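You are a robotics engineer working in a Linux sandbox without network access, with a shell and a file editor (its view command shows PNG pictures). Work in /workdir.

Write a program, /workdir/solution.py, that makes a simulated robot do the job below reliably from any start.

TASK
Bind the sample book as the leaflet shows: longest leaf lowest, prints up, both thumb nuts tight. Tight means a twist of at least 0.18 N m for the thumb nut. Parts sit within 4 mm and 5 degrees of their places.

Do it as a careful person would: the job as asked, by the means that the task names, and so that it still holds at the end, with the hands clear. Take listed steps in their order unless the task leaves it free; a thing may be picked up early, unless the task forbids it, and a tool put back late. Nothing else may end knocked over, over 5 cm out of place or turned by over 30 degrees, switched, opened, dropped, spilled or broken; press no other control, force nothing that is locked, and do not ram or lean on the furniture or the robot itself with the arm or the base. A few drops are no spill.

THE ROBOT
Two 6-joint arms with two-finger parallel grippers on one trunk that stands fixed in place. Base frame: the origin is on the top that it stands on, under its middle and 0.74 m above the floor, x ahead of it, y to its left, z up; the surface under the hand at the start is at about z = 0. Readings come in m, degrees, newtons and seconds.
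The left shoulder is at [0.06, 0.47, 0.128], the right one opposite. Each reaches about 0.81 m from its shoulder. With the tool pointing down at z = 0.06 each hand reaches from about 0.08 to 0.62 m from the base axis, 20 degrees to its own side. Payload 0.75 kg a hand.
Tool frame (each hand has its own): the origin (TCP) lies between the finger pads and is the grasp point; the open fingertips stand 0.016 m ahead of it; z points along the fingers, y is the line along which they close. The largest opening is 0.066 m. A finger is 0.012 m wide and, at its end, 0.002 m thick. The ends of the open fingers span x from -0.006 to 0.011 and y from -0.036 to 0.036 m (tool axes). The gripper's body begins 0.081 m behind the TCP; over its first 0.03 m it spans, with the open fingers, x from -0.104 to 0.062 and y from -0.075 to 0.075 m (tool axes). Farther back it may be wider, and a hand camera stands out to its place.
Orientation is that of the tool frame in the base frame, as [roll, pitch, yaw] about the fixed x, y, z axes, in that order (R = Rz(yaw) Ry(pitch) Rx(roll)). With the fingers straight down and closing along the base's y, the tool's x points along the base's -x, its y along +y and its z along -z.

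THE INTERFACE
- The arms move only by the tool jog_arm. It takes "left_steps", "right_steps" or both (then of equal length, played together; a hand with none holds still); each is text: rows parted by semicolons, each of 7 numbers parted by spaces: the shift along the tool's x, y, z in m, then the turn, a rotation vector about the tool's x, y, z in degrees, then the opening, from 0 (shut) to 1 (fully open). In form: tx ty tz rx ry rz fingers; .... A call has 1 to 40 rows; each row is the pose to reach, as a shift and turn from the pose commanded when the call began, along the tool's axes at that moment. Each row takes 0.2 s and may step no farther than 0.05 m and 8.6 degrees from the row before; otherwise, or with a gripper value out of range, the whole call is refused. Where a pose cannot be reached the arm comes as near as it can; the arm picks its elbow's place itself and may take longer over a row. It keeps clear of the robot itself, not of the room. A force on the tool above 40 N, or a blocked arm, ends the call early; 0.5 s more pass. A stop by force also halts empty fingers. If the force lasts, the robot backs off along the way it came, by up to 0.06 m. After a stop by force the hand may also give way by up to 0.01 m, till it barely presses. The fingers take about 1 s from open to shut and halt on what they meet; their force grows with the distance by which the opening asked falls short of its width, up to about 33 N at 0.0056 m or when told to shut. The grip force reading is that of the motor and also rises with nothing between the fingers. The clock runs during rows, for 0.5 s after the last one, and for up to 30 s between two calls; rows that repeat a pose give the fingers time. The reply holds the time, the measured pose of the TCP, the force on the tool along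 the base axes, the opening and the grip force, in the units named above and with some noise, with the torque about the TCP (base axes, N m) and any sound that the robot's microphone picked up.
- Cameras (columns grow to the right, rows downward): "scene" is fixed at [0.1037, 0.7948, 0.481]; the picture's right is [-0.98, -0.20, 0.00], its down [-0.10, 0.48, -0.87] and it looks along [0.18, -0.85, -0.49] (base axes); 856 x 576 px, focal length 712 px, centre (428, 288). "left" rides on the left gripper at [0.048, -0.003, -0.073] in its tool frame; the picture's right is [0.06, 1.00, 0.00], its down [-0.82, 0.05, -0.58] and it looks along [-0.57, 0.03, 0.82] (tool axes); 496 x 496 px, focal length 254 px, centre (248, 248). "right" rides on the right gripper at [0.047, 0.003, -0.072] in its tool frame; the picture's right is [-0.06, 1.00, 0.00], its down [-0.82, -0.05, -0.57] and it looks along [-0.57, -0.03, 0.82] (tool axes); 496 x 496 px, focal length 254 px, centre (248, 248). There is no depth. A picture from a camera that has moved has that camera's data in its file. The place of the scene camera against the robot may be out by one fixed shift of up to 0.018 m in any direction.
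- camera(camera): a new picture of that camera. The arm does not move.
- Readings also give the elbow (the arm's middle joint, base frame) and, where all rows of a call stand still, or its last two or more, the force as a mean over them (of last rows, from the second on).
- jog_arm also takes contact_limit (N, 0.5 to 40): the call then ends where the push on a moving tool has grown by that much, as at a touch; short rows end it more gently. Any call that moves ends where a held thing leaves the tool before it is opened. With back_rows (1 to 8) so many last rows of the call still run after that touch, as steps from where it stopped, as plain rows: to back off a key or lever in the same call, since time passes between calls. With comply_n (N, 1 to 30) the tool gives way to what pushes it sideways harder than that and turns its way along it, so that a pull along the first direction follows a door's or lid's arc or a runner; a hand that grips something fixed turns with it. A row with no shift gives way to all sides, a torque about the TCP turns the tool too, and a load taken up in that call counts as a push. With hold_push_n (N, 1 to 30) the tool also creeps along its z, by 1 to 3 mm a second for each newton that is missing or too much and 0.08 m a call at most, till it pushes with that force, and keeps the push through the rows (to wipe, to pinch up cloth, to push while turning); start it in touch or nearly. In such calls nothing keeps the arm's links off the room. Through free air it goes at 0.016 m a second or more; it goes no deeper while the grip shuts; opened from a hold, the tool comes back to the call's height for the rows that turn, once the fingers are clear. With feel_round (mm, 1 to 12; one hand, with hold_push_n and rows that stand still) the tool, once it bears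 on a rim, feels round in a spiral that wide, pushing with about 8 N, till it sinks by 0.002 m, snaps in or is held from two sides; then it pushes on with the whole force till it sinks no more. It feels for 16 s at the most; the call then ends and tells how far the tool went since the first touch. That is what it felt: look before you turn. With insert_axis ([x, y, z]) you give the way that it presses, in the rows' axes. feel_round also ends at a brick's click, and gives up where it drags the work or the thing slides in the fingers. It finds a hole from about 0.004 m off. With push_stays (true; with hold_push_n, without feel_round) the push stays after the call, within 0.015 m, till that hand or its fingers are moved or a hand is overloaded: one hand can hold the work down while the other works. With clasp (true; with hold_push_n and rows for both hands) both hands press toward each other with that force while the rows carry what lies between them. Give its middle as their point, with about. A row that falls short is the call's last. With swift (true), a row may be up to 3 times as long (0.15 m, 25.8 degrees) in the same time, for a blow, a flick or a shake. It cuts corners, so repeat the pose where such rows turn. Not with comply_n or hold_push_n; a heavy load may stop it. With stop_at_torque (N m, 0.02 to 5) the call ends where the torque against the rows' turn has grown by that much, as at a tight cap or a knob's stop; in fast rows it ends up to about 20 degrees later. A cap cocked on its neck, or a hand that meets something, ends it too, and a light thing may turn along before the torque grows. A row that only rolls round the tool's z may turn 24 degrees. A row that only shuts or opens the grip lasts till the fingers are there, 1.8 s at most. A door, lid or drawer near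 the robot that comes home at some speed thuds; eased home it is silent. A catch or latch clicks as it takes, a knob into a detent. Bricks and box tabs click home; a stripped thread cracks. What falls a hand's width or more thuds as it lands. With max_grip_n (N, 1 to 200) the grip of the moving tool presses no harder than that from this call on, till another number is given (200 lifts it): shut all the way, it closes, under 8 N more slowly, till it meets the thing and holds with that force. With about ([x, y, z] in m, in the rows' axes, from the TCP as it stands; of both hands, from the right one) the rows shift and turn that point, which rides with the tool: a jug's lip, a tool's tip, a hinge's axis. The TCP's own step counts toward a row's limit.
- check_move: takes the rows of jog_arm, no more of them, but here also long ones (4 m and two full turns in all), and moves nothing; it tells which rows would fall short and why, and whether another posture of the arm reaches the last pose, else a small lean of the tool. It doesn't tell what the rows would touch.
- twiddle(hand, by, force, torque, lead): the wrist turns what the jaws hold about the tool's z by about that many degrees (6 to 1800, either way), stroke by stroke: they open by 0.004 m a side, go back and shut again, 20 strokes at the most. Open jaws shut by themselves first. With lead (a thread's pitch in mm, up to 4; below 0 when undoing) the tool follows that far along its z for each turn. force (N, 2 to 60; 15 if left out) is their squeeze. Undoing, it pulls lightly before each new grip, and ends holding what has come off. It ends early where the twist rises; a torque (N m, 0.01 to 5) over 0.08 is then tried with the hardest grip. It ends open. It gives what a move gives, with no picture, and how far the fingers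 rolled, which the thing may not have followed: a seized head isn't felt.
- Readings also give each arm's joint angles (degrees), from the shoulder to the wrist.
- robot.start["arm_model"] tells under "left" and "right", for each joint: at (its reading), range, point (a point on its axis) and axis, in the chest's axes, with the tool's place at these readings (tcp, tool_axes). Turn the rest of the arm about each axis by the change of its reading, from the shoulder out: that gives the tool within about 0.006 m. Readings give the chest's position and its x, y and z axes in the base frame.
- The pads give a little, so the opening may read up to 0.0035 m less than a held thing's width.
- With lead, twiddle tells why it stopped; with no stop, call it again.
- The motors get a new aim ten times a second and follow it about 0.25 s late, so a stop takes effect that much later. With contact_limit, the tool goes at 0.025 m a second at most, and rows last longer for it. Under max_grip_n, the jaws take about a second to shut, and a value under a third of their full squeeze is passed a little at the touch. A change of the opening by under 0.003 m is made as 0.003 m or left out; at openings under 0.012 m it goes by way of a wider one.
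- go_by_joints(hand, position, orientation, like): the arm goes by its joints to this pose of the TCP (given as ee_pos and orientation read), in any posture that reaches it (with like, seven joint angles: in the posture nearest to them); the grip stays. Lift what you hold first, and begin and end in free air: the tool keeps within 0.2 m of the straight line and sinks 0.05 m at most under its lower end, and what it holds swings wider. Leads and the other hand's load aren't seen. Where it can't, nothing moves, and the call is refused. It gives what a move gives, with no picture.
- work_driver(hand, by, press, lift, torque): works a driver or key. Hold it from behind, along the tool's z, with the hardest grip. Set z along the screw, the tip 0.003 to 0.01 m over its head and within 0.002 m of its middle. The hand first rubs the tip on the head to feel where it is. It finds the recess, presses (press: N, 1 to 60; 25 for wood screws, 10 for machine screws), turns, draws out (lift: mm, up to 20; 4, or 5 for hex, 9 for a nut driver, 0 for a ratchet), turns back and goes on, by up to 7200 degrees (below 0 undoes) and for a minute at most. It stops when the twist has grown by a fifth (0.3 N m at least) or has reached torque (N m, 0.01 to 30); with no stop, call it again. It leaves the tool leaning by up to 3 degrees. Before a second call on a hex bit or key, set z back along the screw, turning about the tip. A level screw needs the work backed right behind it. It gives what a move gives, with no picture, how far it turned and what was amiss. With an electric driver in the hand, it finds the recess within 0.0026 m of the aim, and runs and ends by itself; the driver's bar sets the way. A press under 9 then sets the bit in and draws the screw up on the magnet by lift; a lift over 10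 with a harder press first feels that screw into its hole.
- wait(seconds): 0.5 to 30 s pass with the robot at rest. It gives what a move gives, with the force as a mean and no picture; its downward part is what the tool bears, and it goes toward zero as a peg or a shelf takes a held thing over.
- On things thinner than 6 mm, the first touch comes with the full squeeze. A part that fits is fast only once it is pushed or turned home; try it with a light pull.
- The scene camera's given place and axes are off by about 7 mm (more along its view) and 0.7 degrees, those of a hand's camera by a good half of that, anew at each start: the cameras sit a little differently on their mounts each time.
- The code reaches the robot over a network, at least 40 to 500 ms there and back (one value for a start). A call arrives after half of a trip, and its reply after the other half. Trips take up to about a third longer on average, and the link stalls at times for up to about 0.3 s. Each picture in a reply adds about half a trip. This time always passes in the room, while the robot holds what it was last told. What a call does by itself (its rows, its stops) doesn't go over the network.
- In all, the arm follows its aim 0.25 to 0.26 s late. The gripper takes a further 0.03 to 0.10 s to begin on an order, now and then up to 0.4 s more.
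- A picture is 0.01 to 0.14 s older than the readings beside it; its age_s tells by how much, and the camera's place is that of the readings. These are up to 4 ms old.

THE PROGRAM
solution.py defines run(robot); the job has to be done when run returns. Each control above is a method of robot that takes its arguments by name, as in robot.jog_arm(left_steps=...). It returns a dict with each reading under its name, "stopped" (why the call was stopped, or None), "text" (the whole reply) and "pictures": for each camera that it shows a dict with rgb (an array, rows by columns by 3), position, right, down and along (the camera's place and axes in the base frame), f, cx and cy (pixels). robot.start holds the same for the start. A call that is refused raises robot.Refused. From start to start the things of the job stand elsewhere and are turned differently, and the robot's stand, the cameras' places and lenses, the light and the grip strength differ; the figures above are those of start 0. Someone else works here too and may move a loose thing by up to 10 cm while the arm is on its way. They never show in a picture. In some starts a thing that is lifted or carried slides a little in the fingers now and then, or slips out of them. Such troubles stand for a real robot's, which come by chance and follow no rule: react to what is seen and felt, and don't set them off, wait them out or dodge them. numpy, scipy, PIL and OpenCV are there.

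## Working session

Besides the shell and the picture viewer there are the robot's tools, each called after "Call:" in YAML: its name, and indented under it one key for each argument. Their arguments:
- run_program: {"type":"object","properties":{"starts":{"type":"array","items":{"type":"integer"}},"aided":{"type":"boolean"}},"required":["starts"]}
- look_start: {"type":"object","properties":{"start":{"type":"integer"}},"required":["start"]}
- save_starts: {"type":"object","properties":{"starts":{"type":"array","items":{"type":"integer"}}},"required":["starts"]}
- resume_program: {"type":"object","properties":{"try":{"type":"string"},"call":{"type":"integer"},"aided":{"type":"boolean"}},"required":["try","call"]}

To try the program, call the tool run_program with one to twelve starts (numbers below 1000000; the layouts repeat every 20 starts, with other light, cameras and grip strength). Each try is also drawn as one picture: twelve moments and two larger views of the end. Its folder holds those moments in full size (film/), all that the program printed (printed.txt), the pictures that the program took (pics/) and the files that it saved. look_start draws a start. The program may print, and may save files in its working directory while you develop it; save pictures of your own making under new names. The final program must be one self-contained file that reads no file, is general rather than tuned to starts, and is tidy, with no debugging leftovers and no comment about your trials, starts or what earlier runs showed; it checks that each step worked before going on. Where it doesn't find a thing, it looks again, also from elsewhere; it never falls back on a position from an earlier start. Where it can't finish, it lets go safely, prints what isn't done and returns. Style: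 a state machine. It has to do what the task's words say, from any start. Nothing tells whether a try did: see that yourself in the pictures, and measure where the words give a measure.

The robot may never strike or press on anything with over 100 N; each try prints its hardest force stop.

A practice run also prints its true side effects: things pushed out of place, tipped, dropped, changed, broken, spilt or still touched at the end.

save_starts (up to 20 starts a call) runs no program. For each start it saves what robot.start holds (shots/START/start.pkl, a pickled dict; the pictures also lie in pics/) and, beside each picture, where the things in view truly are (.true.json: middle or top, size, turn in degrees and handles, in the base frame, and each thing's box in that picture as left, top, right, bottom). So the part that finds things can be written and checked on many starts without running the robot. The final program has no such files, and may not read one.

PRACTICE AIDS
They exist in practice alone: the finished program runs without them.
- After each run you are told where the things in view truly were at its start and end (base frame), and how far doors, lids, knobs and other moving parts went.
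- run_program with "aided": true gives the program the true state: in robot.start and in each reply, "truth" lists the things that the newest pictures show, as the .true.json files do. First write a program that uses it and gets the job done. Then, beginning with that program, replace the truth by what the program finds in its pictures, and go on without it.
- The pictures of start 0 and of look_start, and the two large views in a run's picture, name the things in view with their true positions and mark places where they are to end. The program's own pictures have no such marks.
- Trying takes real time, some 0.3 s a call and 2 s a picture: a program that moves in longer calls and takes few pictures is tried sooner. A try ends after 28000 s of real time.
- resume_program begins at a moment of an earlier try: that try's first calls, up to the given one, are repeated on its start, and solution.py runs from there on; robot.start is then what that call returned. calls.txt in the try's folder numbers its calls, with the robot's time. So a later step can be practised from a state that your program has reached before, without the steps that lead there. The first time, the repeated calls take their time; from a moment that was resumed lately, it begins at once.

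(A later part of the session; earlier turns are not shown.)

Call:
run_program:
  starts: [100,121,142,163,184,205,226,247,268,289,310,332]

```text
start 100: the program ran to its end; ended at 1131 s after 584 calls; force stops 0; side effects: none; picture: runs/029_start100/film.png
truly, at the start (base frame, m): blue wave leaf middle [0.376, 0.269, 0.016], turned -84.0 degrees; red fern leaf middle [0.21, -0.283, 0.016], turned -93.0 degrees; green grass leaf middle [0.22, 0.249, 0.016], turned 91.0 degrees; purple vine leaf middle [0.378, -0.266, 0.016], turned -89.0 degrees; yellow lozenge leaf middle [0.295, 0.215, 0.016], turned -90.0 degrees; grey scroll leaf middle [0.295, -0.395, 0.016], turned -90.0 degrees; pink blossom leaf middle [0.292, -0.253, 0.016], turned 93.0 degrees; cream title leaf middle [0.295, 0.361, 0.016], turned -90.0 degrees; binding bar middle [0.466, 0.114, 0.005], turned 170.0 degrees; spacer collar middle [0.354, -0.095, 0.012], turned 103.0 degrees; thumb nut middle [0.049, 0.145, 0.007], turned -161.0 degrees; thumb nut middle [0.483, -0.062, 0.007], turned 174.0 degrees; sample book back middle [0.255, -0.02, 0.028], turned -90.0 degrees; sample book leaflet middle [0.622, -0.043, 0.133], turned -90.0 degrees
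truly, at the end (base frame, m): blue wave leaf middle [0.256, -0.02, 0.015], turned -91.0 degrees; red fern leaf middle [0.256, -0.029, 0.018], turned -91.0 degrees; green grass leaf middle [0.256, -0.038, 0.021], turned -91.0 degrees; purple vine leaf middle [0.256, -0.047, 0.024], turned -91.0 degrees; yellow lozenge leaf middle [0.256, -0.056, 0.027], turned -91.0 degrees; grey scroll leaf middle [0.255, -0.065, 0.03], turned -91.0 degrees; pink blossom leaf middle [0.256, -0.074, 0.033], turned -91.0 degrees; cream title leaf middle [0.255, -0.083, 0.036], turned -91.0 degrees; binding bar middle [0.254, -0.111, 0.044], turned -91.0 degrees; spacer collar middle [0.297, -0.111, 0.026], turned -92.0 degrees; spacer collar middle [0.211, -0.111, 0.026], turned -45.0 degrees; thumb nut middle [0.211, -0.111, 0.056], turned -36.0 degrees; thumb nut middle [0.297, -0.112, 0.056], turned -138.0 degrees
While in reach: the bar is not where it was
The book is bound.

start 121: the program ran to its end; ended at 1058 s after 546 calls; force stops 0; side effects: none; picture: runs/029_start121/film.png
truly, at the start (base frame, m): blue wave leaf middle [0.38, 0.255, 0.016], turned -90.0 degrees; red fern leaf middle [0.21, -0.285, 0.016], turned -90.0 degrees; green grass leaf middle [0.208, 0.255, 0.016], turned 91.0 degrees; purple vine leaf middle [0.38, -0.275, 0.016], turned -90.0 degrees; yellow lozenge leaf middle [0.295, 0.215, 0.016], turned -90.0 degrees; grey scroll leaf middle [0.302, -0.39, 0.016], turned -88.0 degrees; pink blossom leaf middle [0.296, -0.24, 0.016], turned 95.0 degrees; cream title leaf middle [0.298, 0.347, 0.016], turned -88.0 degrees; binding bar middle [0.427, -0.046, 0.005], turned 0.0 degrees; spacer collar middle [0.344,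 -0.085, 0.012], turned 132.0 degrees; spacer collar middle [0.058, -0.267, 0.012], turned 123.0 degrees; thumb nut middle [0.349, 0.089, 0.007], turned 49.0 degrees; thumb nut middle [0.139, -0.075, 0.007], turned 51.0 degrees; sample book back middle [0.255, -0.02, 0.028], turned -90.0 degrees; sample book leaflet middle [0.607, 0.071, 0.133], turned -92.0 degrees
truly, at the end (base frame, m): blue wave leaf middle [0.255, -0.021, 0.015], turned -90.0 degrees; red fern leaf middle [0.255, -0.03, 0.018], turned -90.0 degrees; green grass leaf middle [0.255, -0.039, 0.021], turned -90.0 degrees; purple vine leaf middle [0.255, -0.048, 0.024], turned -90.0 degrees; yellow lozenge leaf middle [0.254, -0.057, 0.027], turned -90.0 degrees; grey scroll leaf middle [0.255, -0.066, 0.03], turned -90.0 degrees; pink blossom leaf middle [0.255, -0.074, 0.033], turned -90.0 degrees; cream title leaf middle [0.255, -0.083, 0.036], turned -91.0 degrees; binding bar middle [0.254, -0.113, 0.044], turned -90.0 degrees; spacer collar middle [0.297, -0.112, 0.026], turned 132.0 degrees; spacer collar middle [0.212, -0.113, 0.026], turned 49.0 degrees; thumb nut middle [0.211, -0.113, 0.056], turned -21.0 degrees; thumb nut middle [0.297, -0.113, 0.056], turned 132.0 degrees
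The book is bound.

start 142: the program ran to its end; ended at 1581 s after 665 calls; force stops 0; side effects: none; picture: runs/029_start142/film.png
truly, at the start (base frame, m): blue wave leaf middle [0.374, 0.221, 0.016], turned -86.0 degrees; red fern leaf middle [0.21, -0.335, 0.016], turned -90.0 degrees; green grass leaf middle [0.22, 0.225, 0.016], turned 90.0 degrees; purple vine leaf middle [0.375, -0.354, 0.016], turned -96.0 degrees; yellow lozenge leaf middle [0.295, 0.165, 0.016], turned -90.0 degrees; grey scroll leaf middle [0.291, -0.429, 0.016], turned -91.0 degrees; pink blossom leaf middle [0.292, -0.29, 0.016], turned 91.0 degrees; cream title leaf middle [0.29, 0.313, 0.016], turned -89.0 degrees; binding bar middle [0.142, -0.109, 0.005], turned 154.0 degrees; spacer collar middle [0.393, -0.129, 0.012], turned 109.0 degrees; spacer collar middle [0.471, -0.173, 0.012], turned 151.0 degrees; thumb nut middle [0.057, -0.068, 0.007], turned 150.0 degrees; sample book back middle [0.255, -0.07, 0.028], turned -90.0 degrees; sample book leaflet middle [0.614, -0.045, 0.133], turned -92.0 degrees
truly, at the end (base frame, m): blue wave leaf middle [0.255, -0.071, 0.015], turned -90.0 degrees; red fern leaf middle [0.255, -0.08, 0.018], turned -90.0 degrees; green grass leaf middle [0.255, -0.089, 0.021], turned -90.0 degrees; purple vine leaf middle [0.255, -0.098, 0.024], turned -90.0 degrees; yellow lozenge leaf middle [0.255, -0.107, 0.027], turned -90.0 degrees; grey scroll leaf middle [0.255, -0.116, 0.03], turned -90.0 degrees; pink blossom leaf middle [0.255, -0.125, 0.033], turned -90.0 degrees; cream title leaf middle [0.254, -0.133, 0.036], turned -89.0 degrees; binding bar middle [0.255, -0.163, 0.044], turned 90.0 degrees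; spacer collar middle [0.298, -0.163, 0.026], turned -113.0 degrees; spacer collar middle [0.212, -0.163, 0.026], turned 65.0 degrees; thumb nut middle [0.298, -0.163, 0.056], turned -48.0 degrees; thumb nut middle [0.212, -0.162, 0.056], turned -36.0 degrees; sample book back middle [0.255, -0.07, 0.028], turned -90.0 degrees
While in slide_on: the green leaf does not go on
The book is bound.

start 163: the program ran to its end; ended at 1307 s after 594 calls; force stops 0; side effects: none; picture: runs/029_start163/film.png
truly, at the start (base frame, m): blue wave leaf middle [0.43, 0.205, 0.016], turned -90.0 degrees; red fern leaf middle [0.26, -0.335, 0.016], turned -90.0 degrees; green grass leaf middle [0.259, 0.187, 0.016], turned 90.0 degrees; purple vine leaf middle [0.421, -0.353, 0.016], turned -87.0 degrees; yellow lozenge leaf middle [0.34, 0.177, 0.016], turned -89.0 degrees; grey scroll leaf middle [0.345, -0.445, 0.016], turned -90.0 degrees; pink blossom leaf middle [0.345, -0.298, 0.016], turned 90.0 degrees; cream title leaf middle [0.345, 0.311, 0.016], turned -90.0 degrees; binding bar middle [0.484, -0.108, 0.005], turned 28.0 degrees; spacer collar middle [0.401, -0.157, 0.012], turned 169.0 degrees; thumb nut middle [0.497, 0.082, 0.007], turned -76.0 degrees; thumb nut middle [0.206, -0.15, 0.007], turned -174.0 degrees; sample book back middle [0.305, -0.07, 0.028], turned -90.0 degrees; sample book leaflet middle [0.652, -0.152, 0.133], turned -91.0 degrees
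truly, at the end (base frame, m): blue wave leaf middle [0.305, -0.07, 0.015], turned -90.0 degrees; red fern leaf middle [0.305, -0.079, 0.018], turned -90.0 degrees; green grass leaf middle [0.305, -0.088, 0.021], turned -91.0 degrees; purple vine leaf middle [0.305, -0.097, 0.024], turned -90.0 degrees; yellow lozenge leaf middle [0.305, -0.106, 0.027], turned -90.0 degrees; grey scroll leaf middle [0.305, -0.115, 0.03], turned -91.0 degrees; pink blossom leaf middle [0.305, -0.124, 0.033], turned -91.0 degrees; cream title leaf middle [0.306, -0.133, 0.036], turned -92.0 degrees; binding bar middle [0.303, -0.162, 0.044], turned -91.0 degrees; spacer collar middle [0.261, -0.162, 0.026], turned 163.0 degrees; spacer collar middle [0.347, -0.162, 0.026], turned 120.0 degrees; thumb nut middle [0.347, -0.162, 0.056], turned 42.0 degrees; thumb nut middle [0.261, -0.161, 0.056], turned -127.0 degrees; sample book back middle [0.305, -0.069, 0.028], turned -90.0 degrees
While in grip: the left arm was stopped (stopped in row 4 (left hand): the held thing left the tool; the commanded pose is now the measured one)
The book is bound.

start 184: the program ran to its end; ended at 1145 s after 554 calls; force stops 0; side effects: none; picture: runs/029_start184/film.png
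truly, at the start (base frame, m): blue wave leaf middle [0.38, 0.255, 0.016], turned -90.0 degrees; red fern leaf middle [0.21, -0.285, 0.016], turned -90.0 degrees; green grass leaf middle [0.217, 0.234, 0.016], turned 89.0 degrees; purple vine leaf middle [0.38, -0.275, 0.016], turned -90.0 degrees; yellow lozenge leaf middle [0.295, 0.215, 0.016], turned -90.0 degrees; grey scroll leaf middle [0.292, -0.395, 0.016], turned -90.0 degrees; pink blossom leaf middle [0.295, -0.248, 0.016], turned 90.0 degrees; cream title leaf middle [0.295, 0.361, 0.016], turned -90.0 degrees; binding bar middle [0.392, 0.053, 0.005], turned 17.0 degrees; spacer collar middle [0.112, -0.219, 0.012], turned 0.0 degrees; spacer collar middle [0.436, -0.097, 0.012], turned 152.0 degrees; thumb nut middle [0.125, 0.273, 0.007], turned -170.0 degrees; thumb nut middle [0.138, 0.086, 0.007], turned -174.0 degrees; sample book back middle [0.255, -0.02, 0.028], turned -90.0 degrees; sample book leaflet middle [0.619, -0.004, 0.133], turned -90.0 degrees
truly, at the end (base frame, m): blue wave leaf middle [0.254, -0.021, 0.015], turned -90.0 degrees; red fern leaf middle [0.254, -0.03, 0.018], turned -90.0 degrees; green grass leaf middle [0.254, -0.039, 0.021], turned -90.0 degrees; purple vine leaf middle [0.254, -0.048, 0.024], turned -90.0 degrees; yellow lozenge leaf middle [0.254, -0.057, 0.027], turned -90.0 degrees; grey scroll leaf middle [0.254, -0.066, 0.03], turned -90.0 degrees; pink blossom leaf middle [0.253, -0.075, 0.033], turned -90.0 degrees; cream title leaf middle [0.254, -0.084, 0.036], turned -90.0 degrees; binding bar middle [0.254, -0.113, 0.044], turned 90.0 degrees; thumb nut middle [0.211, -0.113, 0.056], turned 75.0 degrees; thumb nut middle [0.297, -0.113, 0.056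], turned -108.0 degrees
The book is bound.

start 205: the program ran to its end; ended at 1236 s after 584 calls; force stops 0; side effects: none; picture: runs/029_start205/film.png
truly, at the start (base frame, m): blue wave leaf middle [0.325, 0.266, 0.016], turned -92.0 degrees; red fern leaf middle [0.16, -0.285, 0.016], turned -90.0 degrees; green grass leaf middle [0.17, 0.269, 0.016], turned 91.0 degrees; purple vine leaf middle [0.332, -0.309, 0.016], turned -93.0 degrees; yellow lozenge leaf middle [0.245, 0.215, 0.016], turned -90.0 degrees; grey scroll leaf middle [0.246, -0.387, 0.016], turned -91.0 degrees; pink blossom leaf middle [0.245, -0.248, 0.016], turned 90.0 degrees; cream title leaf middle [0.245, 0.361, 0.016], turned -90.0 degrees; binding bar middle [0.346, -0.079, 0.005], turned 54.0 degrees; spacer collar middle [0.339, -0.164, 0.012], turned -87.0 degrees; spacer collar middle [0.091, -0.008, 0.012], turned -2.0 degrees; thumb nut middle [0.307, 0.057, 0.007], turned 162.0 degrees; thumb nut middle [0.367, -0.497, 0.007], turned 149.0 degrees
truly, at the end (base frame, m): blue wave leaf middle [0.206, -0.021, 0.015], turned -91.0 degrees; red fern leaf middle [0.206, -0.03, 0.018], turned -91.0 degrees; green grass leaf middle [0.206, -0.039, 0.021], turned -91.0 degrees; purple vine leaf middle [0.206, -0.048, 0.024], turned -91.0 degrees; yellow lozenge leaf middle [0.206, -0.056, 0.027], turned -91.0 degrees; grey scroll leaf middle [0.206, -0.065, 0.03], turned -91.0 degrees; pink blossom leaf middle [0.206, -0.074, 0.033], turned -92.0 degrees; cream title leaf middle [0.206, -0.083, 0.036], turned -92.0 degrees; binding bar middle [0.205, -0.113, 0.044], turned -90.0 degrees; spacer collar middle [0.247, -0.113, 0.026], turned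 54.0 degrees; spacer collar middle [0.162, -0.113, 0.026], turned -67.0 degrees; thumb nut middle [0.248, -0.113, 0.056], turned -154.0 degrees; thumb nut middle [0.162, -0.112, 0.056], turned -33.0 degrees
The book is bound.

start 226: the program ran to its end; ended at 1280 s after 596 calls; force stops 0; side effects: none; picture: runs/029_start226/film.png
truly, at the start (base frame, m): blue wave leaf middle [0.425, 0.231, 0.016], turned -89.0 degrees; red fern leaf middle [0.26, -0.335, 0.016], turned -90.0 degrees; green grass leaf middle [0.26, 0.19, 0.016], turned 90.0 degrees; purple vine leaf middle [0.43, -0.325, 0.016], turned -90.0 degrees; yellow lozenge leaf middle [0.345, 0.165, 0.016], turned -90.0 degrees; grey scroll leaf middle [0.349, -0.449, 0.016], turned -89.0 degrees; pink blossom leaf middle [0.344, -0.31, 0.016], turned 95.0 degrees; cream title leaf middle [0.345, 0.311, 0.016], turned -90.0 degrees; binding bar middle [0.45, -0.054, 0.005], turned 137.0 degrees; spacer collar middle [0.501, 0.025, 0.012], turned -174.0 degrees; spacer collar middle [0.181, 0.176, 0.012], turned -28.0 degrees; thumb nut middle [0.456, 0.055, 0.007], turned 92.0 degrees; thumb nut middle [0.479, -0.182, 0.007], turned 61.0 degrees; sample book back middle [0.305, -0.07, 0.028], turned -90.0 degrees; sample book leaflet middle [0.657, -0.085, 0.133], turned -89.0 degrees
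truly, at the end (base frame, m): blue wave leaf middle [0.305, -0.07, 0.015], turned -90.0 degrees; red fern leaf middle [0.305, -0.078, 0.018], turned -90.0 degrees; green grass leaf middle [0.305, -0.087, 0.021], turned -91.0 degrees; purple vine leaf middle [0.305, -0.097, 0.024], turned -91.0 degrees; yellow lozenge leaf middle [0.305, -0.106, 0.027], turned -91.0 degrees; grey scroll leaf middle [0.305, -0.114, 0.03], turned -90.0 degrees; pink blossom leaf middle [0.305, -0.124, 0.033], turned -90.0 degrees; cream title leaf middle [0.305, -0.133, 0.036], turned -91.0 degrees; binding bar middle [0.305, -0.162, 0.044], turned 90.0 degrees; spacer collar middle [0.262, -0.161, 0.026], turned 112.0 degrees; spacer collar middle [0.348, -0.161, 0.026], turned 114.0 degrees; thumb nut middle [0.347, -0.162, 0.056], turned -137.0 degrees; thumb nut middle [0.261, -0.161, 0.056], turned -152.0 degrees; sample book back middle [0.305, -0.07, 0.028], turned -90.0 degrees
While in slide_on: a pose is out of the left arm's reach
The book is bound.

start 247: the program ran to its end; ended at 1336 s after 648 calls; force stops 0; side effects: none; picture: runs/029_start247/film.png
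truly, at the start (base frame, m): blue wave leaf middle [0.43, 0.305, 0.016], turned -90.0 degrees; red fern leaf middle [0.261, -0.239, 0.016], turned -87.0 degrees; green grass leaf middle [0.261, 0.316, 0.016], turned 85.0 degrees; purple vine leaf middle [0.429, -0.247, 0.016], turned -90.0 degrees; yellow lozenge leaf middle [0.346, 0.274, 0.016], turned -94.0 degrees; grey scroll leaf middle [0.34, -0.36, 0.016], turned -88.0 degrees; pink blossom leaf middle [0.343, -0.206, 0.016], turned 89.0 degrees; cream title leaf middle [0.346, 0.409, 0.016], turned -92.0 degrees; binding bar middle [0.498, 0.091, 0.005], turned -170.0 degrees; spacer collar middle [0.169, 0.149, 0.012], turned 89.0 degrees; spacer collar middle [0.438, -0.078, 0.012], turned 16.0 degrees; thumb nut middle [0.569, 0.282, 0.007], turned -112.0 degrees; thumb nut middle [0.417, 0.104, 0.007], turned -121.0 degrees; sample book back middle [0.305, 0.03, 0.028], turned -90.0 degrees; sample book leaflet middle [0.64, 0.013, 0.133], turned -88.0 degrees
truly, at the end (base frame, m): blue wave leaf middle [0.304, 0.029, 0.015], turned -90.0 degrees; red fern leaf middle [0.304, 0.02, 0.018], turned -90.0 degrees; green grass leaf middle [0.304, 0.012, 0.021], turned -90.0 degrees; purple vine leaf middle [0.304, 0.002, 0.024], turned -90.0 degrees; yellow lozenge leaf middle [0.305, -0.007, 0.027], turned -90.0 degrees; grey scroll leaf middle [0.305, -0.016, 0.03], turned -90.0 degrees; pink blossom leaf middle [0.304, -0.025, 0.033], turned -91.0 degrees; cream title leaf middle [0.305, -0.033, 0.036], turned -91.0 degrees; binding bar middle [0.304, -0.063, 0.044], turned -90.0 degrees; spacer collar middle [0.261, -0.063, 0.026], turned -23.0 degrees; spacer collar middle [0.347, -0.063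, 0.026], turned 157.0 degrees; thumb nut middle [0.347, -0.063, 0.056], turned 117.0 degrees; thumb nut middle [0.261, -0.063, 0.056], turned -34.0 degrees
The book is bound.

start 268: the program ran to its end; ended at 1107 s after 605 calls; force stops 0; side effects: none; picture: runs/029_start268/film.png
truly, at the start (base frame, m): blue wave leaf middle [0.432, 0.334, 0.016], turned -87.0 degrees; red fern leaf middle [0.263, -0.238, 0.016], turned -89.0 degrees; green grass leaf middle [0.26, 0.29, 0.016], turned 90.0 degrees; purple vine leaf middle [0.43, -0.238, 0.016], turned -92.0 degrees; yellow lozenge leaf middle [0.345, 0.265, 0.016], turned -90.0 degrees; grey scroll leaf middle [0.342, -0.341, 0.016], turned -94.0 degrees; pink blossom leaf middle [0.339, -0.201, 0.016], turned 90.0 degrees; cream title leaf middle [0.344, 0.412, 0.016], turned -93.0 degrees; binding bar middle [0.418, -0.033, 0.005], turned -170.0 degrees; spacer collar middle [0.08, 0.095, 0.012], turned -95.0 degrees; spacer collar middle [0.516, -0.112, 0.012], turned 131.0 degrees; thumb nut middle [0.401, 0.058, 0.007], turned -169.0 degrees; sample book back middle [0.305, 0.03, 0.028], turned -90.0 degrees; sample book leaflet middle [0.659, -0.065, 0.133], turned -92.0 degrees
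truly, at the end (base frame, m): blue wave leaf middle [0.304, 0.03, 0.015], turned -90.0 degrees; red fern leaf middle [0.304, 0.02, 0.018], turned -90.0 degrees; green grass leaf middle [0.304, 0.011, 0.021], turned -90.0 degrees; purple vine leaf middle [0.304, 0.002, 0.024], turned -90.0 degrees; yellow lozenge leaf middle [0.303, -0.007, 0.027], turned -90.0 degrees; grey scroll leaf middle [0.304, -0.015, 0.03], turned -90.0 degrees; pink blossom leaf middle [0.304, -0.024, 0.033], turned -90.0 degrees; cream title leaf middle [0.305, -0.033, 0.036], turned -91.0 degrees; binding bar middle [0.305, -0.062, 0.044], turned 89.0 degrees; spacer collar middle [0.347, -0.063, 0.026], turned -51.0 degrees; spacer collar middle [0.26, -0.062, 0.026], turned 156.0 degrees; thumb nut middle [0.347, -0.063, 0.056], turned 41.0 degrees; thumb nut middle [0.261, -0.062, 0.056], turned -83.0 degrees
While in run_down: the nut is not on its post
The book is bound.

start 289: the program ran to its end; ended at 1305 s after 612 calls; force stops 0; side effects: none; picture: runs/029_start289/film.png
truly, at the start (base frame, m): blue wave leaf middle [0.319, 0.251, 0.016], turned -90.0 degrees; red fern leaf middle [0.16, -0.285, 0.016], turned -90.0 degrees; green grass leaf middle [0.158, 0.231, 0.016], turned 93.0 degrees; purple vine leaf middle [0.331, -0.274, 0.016], turned -94.0 degrees; yellow lozenge leaf middle [0.245, 0.215, 0.016], turned -90.0 degrees; grey scroll leaf middle [0.245, -0.395, 0.016], turned -90.0 degrees; pink blossom leaf middle [0.243, -0.24, 0.016], turned 92.0 degrees; binding bar middle [0.408, 0.033, 0.005], turned 176.0 degrees; spacer collar middle [0.108, -0.08, 0.012], turned -38.0 degrees; spacer collar middle [0.035, 0.1, 0.012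], turned 158.0 degrees; thumb nut middle [0.092, 0.054, 0.007], turned -111.0 degrees; thumb nut middle [0.035, -0.168, 0.007], turned 95.0 degrees; sample book back middle [0.205, -0.02, 0.028], turned -90.0 degrees; sample book leaflet middle [0.549, 0.039, 0.133], turned -94.0 degrees
truly, at the end (base frame, m): blue wave leaf middle [0.206, -0.02, 0.015], turned -91.0 degrees; red fern leaf middle [0.206, -0.03, 0.018], turned -91.0 degrees; green grass leaf middle [0.206, -0.039, 0.021], turned -91.0 degrees; purple vine leaf middle [0.205, -0.048, 0.024], turned -91.0 degrees; yellow lozenge leaf middle [0.206, -0.056, 0.027], turned -91.0 degrees; grey scroll leaf middle [0.206, -0.065, 0.03], turned -91.0 degrees; pink blossom leaf middle [0.206, -0.075, 0.033], turned -92.0 degrees; cream title leaf middle [0.204, -0.083, 0.036], turned -90.0 degrees; binding bar middle [0.204, -0.112, 0.044], turned 89.0 degrees; thumb nut middle [0.247, -0.113, 0.056], turned 148.0 degrees; thumb nut middle [0.161, -0.112, 0.056], turned 11.0 degrees
While in reach: the nut is not where it was
The book is bound.

start 310: the program ran to its end; ended at 1328 s after 598 calls; force stops 0; side effects: none; picture: runs/029_start310/film.png
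truly, at the start (base frame, m): blue wave leaf middle [0.317, 0.309, 0.016], turned -92.0 degrees; red fern leaf middle [0.16, -0.235, 0.016], turned -90.0 degrees; green grass leaf middle [0.168, 0.286, 0.016], turned 91.0 degrees; purple vine leaf middle [0.321, -0.239, 0.016], turned -86.0 degrees; yellow lozenge leaf middle [0.245, 0.265, 0.016], turned -90.0 degrees; grey scroll leaf middle [0.245, -0.345, 0.016], turned -90.0 degrees; pink blossom leaf middle [0.24, -0.186, 0.016], turned 89.0 degrees; cream title leaf middle [0.245, 0.411, 0.016], turned -90.0 degrees; binding bar middle [0.373, -0.057, 0.005], turned 161.0 degrees; spacer collar middle [0.401, 0.113, 0.012], turned -159.0 degrees; spacer collar middle [0.4, 0.167, 0.012], turned 155.0 degrees; thumb nut middle [0.325, 0.134, 0.007], turned -59.0 degrees; thumb nut middle [0.321, 0.034, 0.007], turned -73.0 degrees; sample book back middle [0.205, 0.03, 0.028], turned -90.0 degrees; sample book leaflet middle [0.547, -0.002, 0.133], turned -90.0 degrees
truly, at the end (base frame, m): blue wave leaf middle [0.205, 0.03, 0.015], turned -90.0 degrees; red fern leaf middle [0.205, 0.021, 0.018], turned -91.0 degrees; green grass leaf middle [0.204, 0.012, 0.021], turned -91.0 degrees; purple vine leaf middle [0.205, 0.003, 0.024], turned -90.0 degrees; yellow lozenge leaf middle [0.204, -0.006, 0.027], turned -90.0 degrees; grey scroll leaf middle [0.204, -0.015, 0.03], turned -90.0 degrees; pink blossom leaf middle [0.204, -0.024, 0.033], turned -90.0 degrees; cream title leaf middle [0.204, -0.033, 0.036], turned -90.0 degrees; binding bar middle [0.204, -0.062, 0.044], turned 89.0 degrees; spacer collar middle [0.247, -0.063, 0.026], turned 118.0 degrees; spacer collar middle [0.161, -0.062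, 0.026], turned -113.0 degrees; thumb nut middle [0.247, -0.062, 0.056], turned -18.0 degrees; thumb nut middle [0.161, -0.061, 0.056], turned 20.0 degrees
While in reach: the bar is not where it was
The book is bound.

start 332: the program ran to its end; ended at 1073 s after 579 calls; force stops 0; side effects: none; picture: runs/029_start332/film.png
truly, at the start (base frame, m): blue wave leaf middle [0.429, 0.367, 0.016], turned -93.0 degrees; red fern leaf middle [0.26, -0.185, 0.016], turned -90.0 degrees; green grass leaf middle [0.264, 0.336, 0.016], turned 88.0 degrees; purple vine leaf middle [0.428, -0.179, 0.016], turned -95.0 degrees; yellow lozenge leaf middle [0.349, 0.314, 0.016], turned -90.0 degrees; grey scroll leaf middle [0.341, -0.306, 0.016], turned -88.0 degrees; pink blossom leaf middle [0.346, -0.167, 0.016], turned 89.0 degrees; cream title leaf middle [0.349, 0.445, 0.016], turned -86.0 degrees; binding bar middle [0.502, -0.073, 0.005], turned 31.0 degrees; spacer collar middle [0.444, 0.027, 0.012], turned -30.0 degrees; spacer collar middle [0.415, 0.094, 0.012], turned 141.0 degrees; thumb nut middle [0.427, 0.173, 0.007], turned 167.0 degrees; thumb nut middle [0.187, 0.055, 0.007], turned -56.0 degrees; sample book back middle [0.305, 0.08, 0.028], turned -90.0 degrees; sample book leaflet middle [0.66, 0.113, 0.133], turned -89.0 degrees
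truly, at the end (base frame, m): blue wave leaf middle [0.306, 0.079, 0.015], turned -90.0 degrees; red fern leaf middle [0.306, 0.07, 0.018], turned -90.0 degrees; green grass leaf middle [0.306, 0.061, 0.021], turned -90.0 degrees; purple vine leaf middle [0.306, 0.053, 0.024], turned -90.0 degrees; yellow lozenge leaf middle [0.305, 0.043, 0.027], turned -90.0 degrees; grey scroll leaf middle [0.306, 0.034, 0.03], turned -91.0 degrees; pink blossom leaf middle [0.306, 0.026, 0.033], turned -90.0 degrees; cream title leaf middle [0.306, 0.017, 0.036], turned -91.0 degrees; binding bar middle [0.305, -0.012, 0.044], turned 90.0 degrees; spacer collar middle [0.348, -0.012, 0.026], turned -68.0 degrees; spacer collar middle [0.263, -0.012, 0.026], turned -175.0 degrees; thumb nut middle [0.262, -0.012, 0.056], turned -156.0 degrees; thumb nut middle [0.348, -0.013, 0.056], turned -4.0 degrees; sample book back middle [0.305, 0.079, 0.028], turned -90.0 degrees
The book is bound.
```

```bash
cd /workdir && cmp solution.py dev/final029.py && echo same && wc -l solution.py && ls -d runs/029* && ls runs/029_start163 && for d in runs/029*; do echo "== $d"; cat $d/printed.txt; done
```

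```text
same
1883 solution.py
runs/029_start100
runs/029_start121
runs/029_start142
runs/029_start163
runs/029_start184
runs/029_start205
runs/029_start226
runs/029_start247
runs/029_start268
runs/029_start289
runs/029_start310
runs/029_start332
calls.txt
film
film.png
pics
printed.txt
solution.py
== runs/029_start100
While in reach: the bar is not where it was
The book is bound.
== runs/029_start121
The book is bound.
== runs/029_start142
While in slide_on: the green leaf does not go on
The book is bound.
== runs/029_start163
While in grip: the left arm was stopped (stopped in row 4 (left hand): the held thing left the tool; the commanded pose is now the measured one)
The book is bound.
== runs/029_start184
The book is bound.
== runs/029_start205
The book is bound.
== runs/029_start226
While in slide_on: a pose is out of the left arm's reach
The book is bound.
== runs/029_start247
The book is bound.
== runs/029_start268
While in run_down: the nut is not on its post
The book is bound.
== runs/029_start289
While in reach: the nut is not where it was
The book is bound.
== runs/029_start310
While in reach: the bar is not where it was
The book is bound.
== runs/029_start332
The book is bound.
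```

View /workdir/runs/029_start163/film.png

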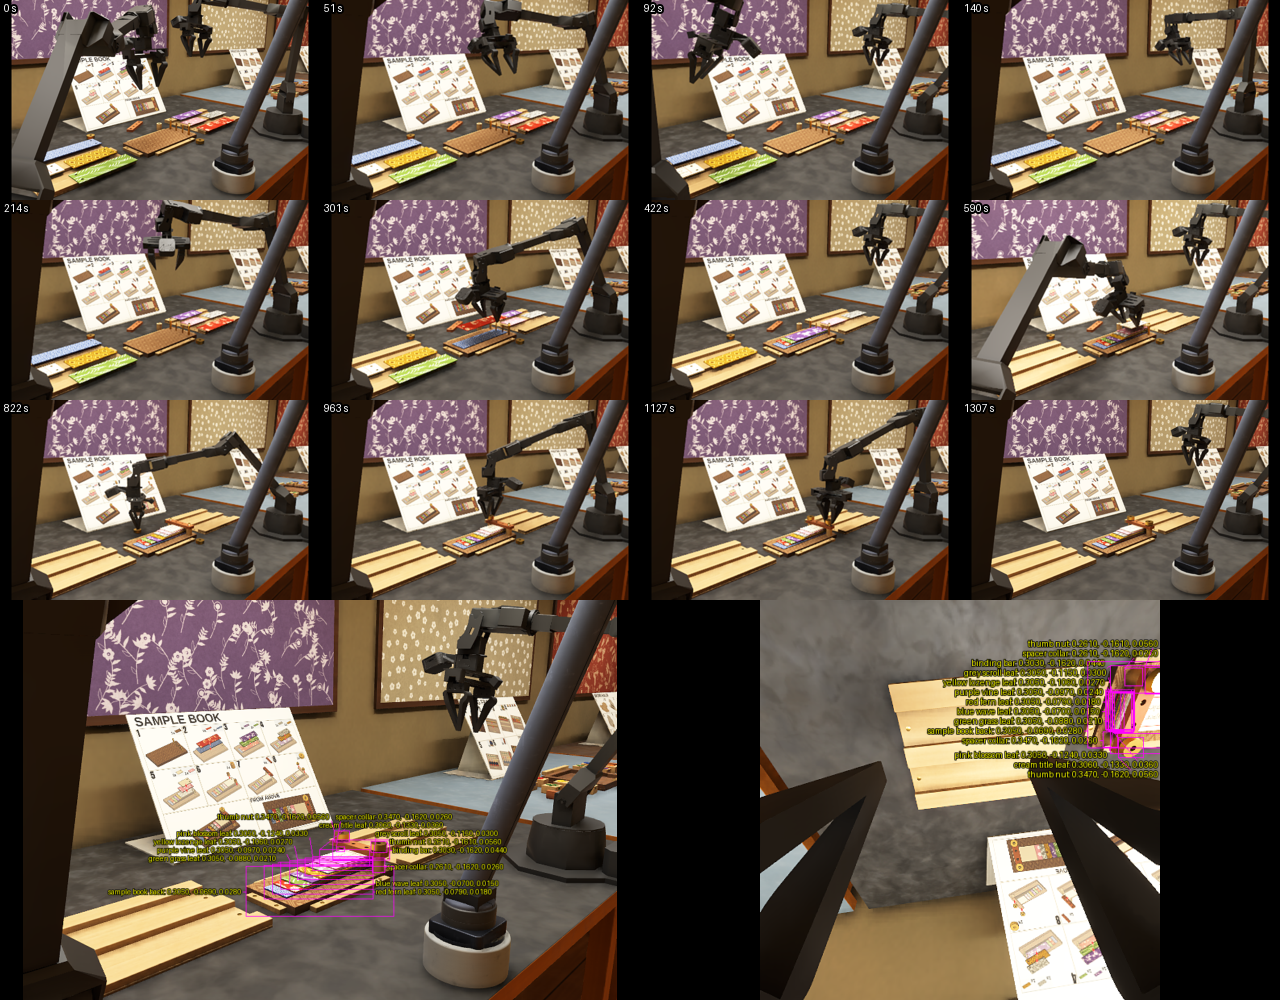

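View /workdir/runs/029_start268/film.png

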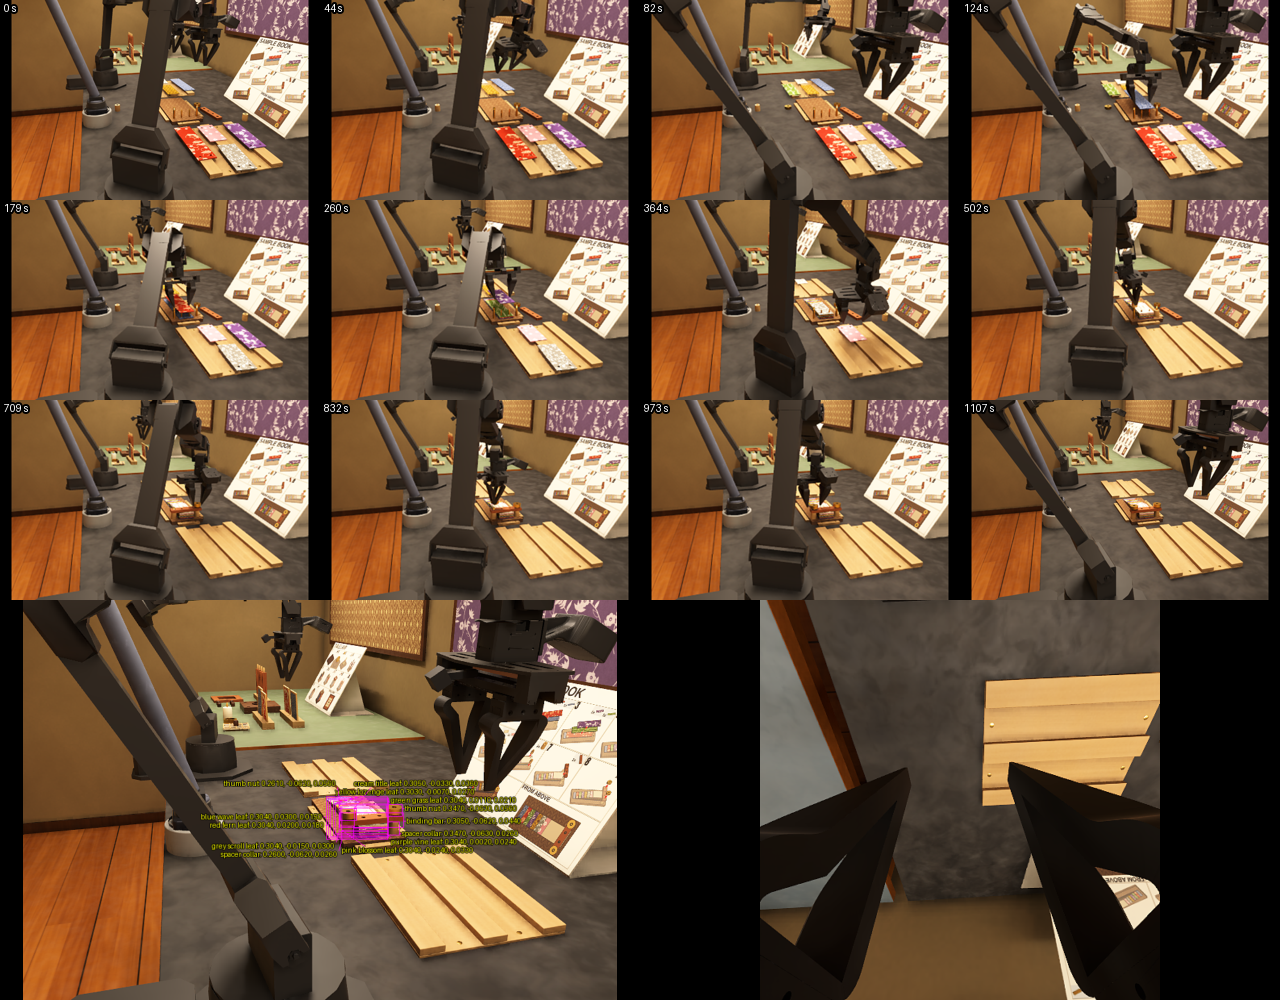

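View /workdir/runs/029_start184/film.png

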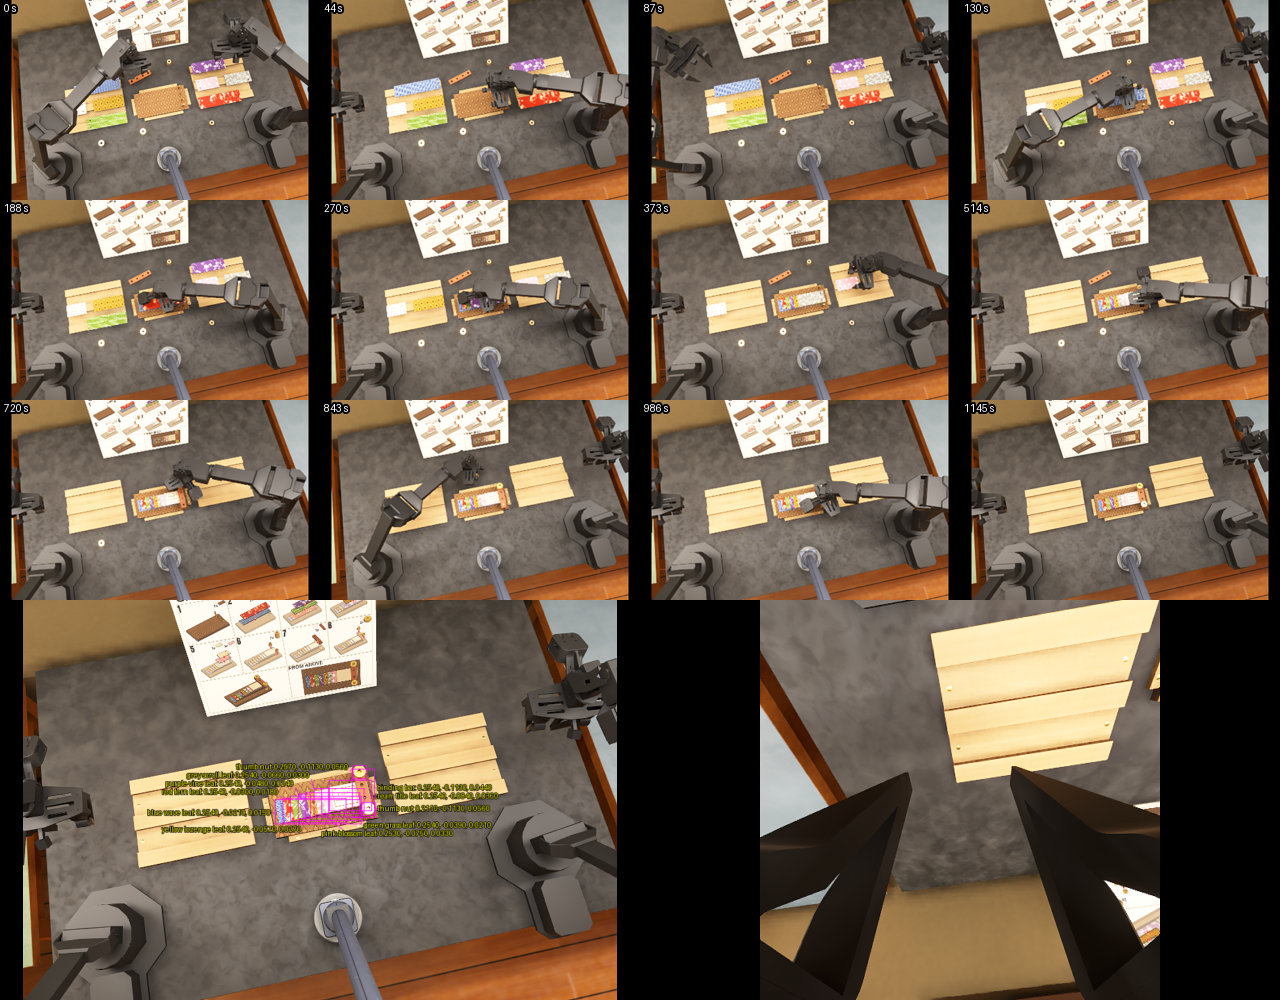

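View /workdir/runs/029_start289/film.png

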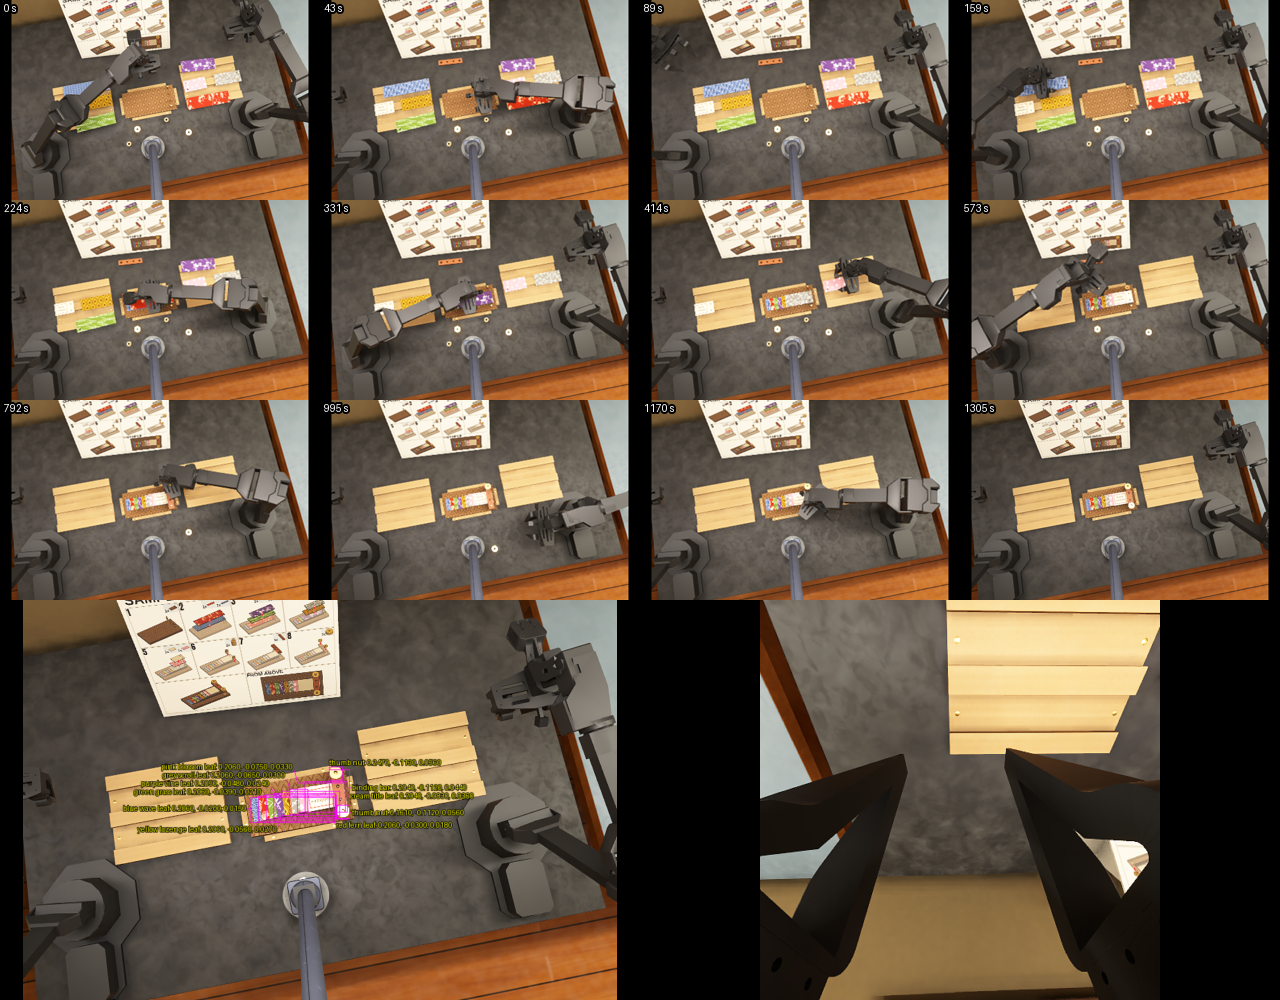

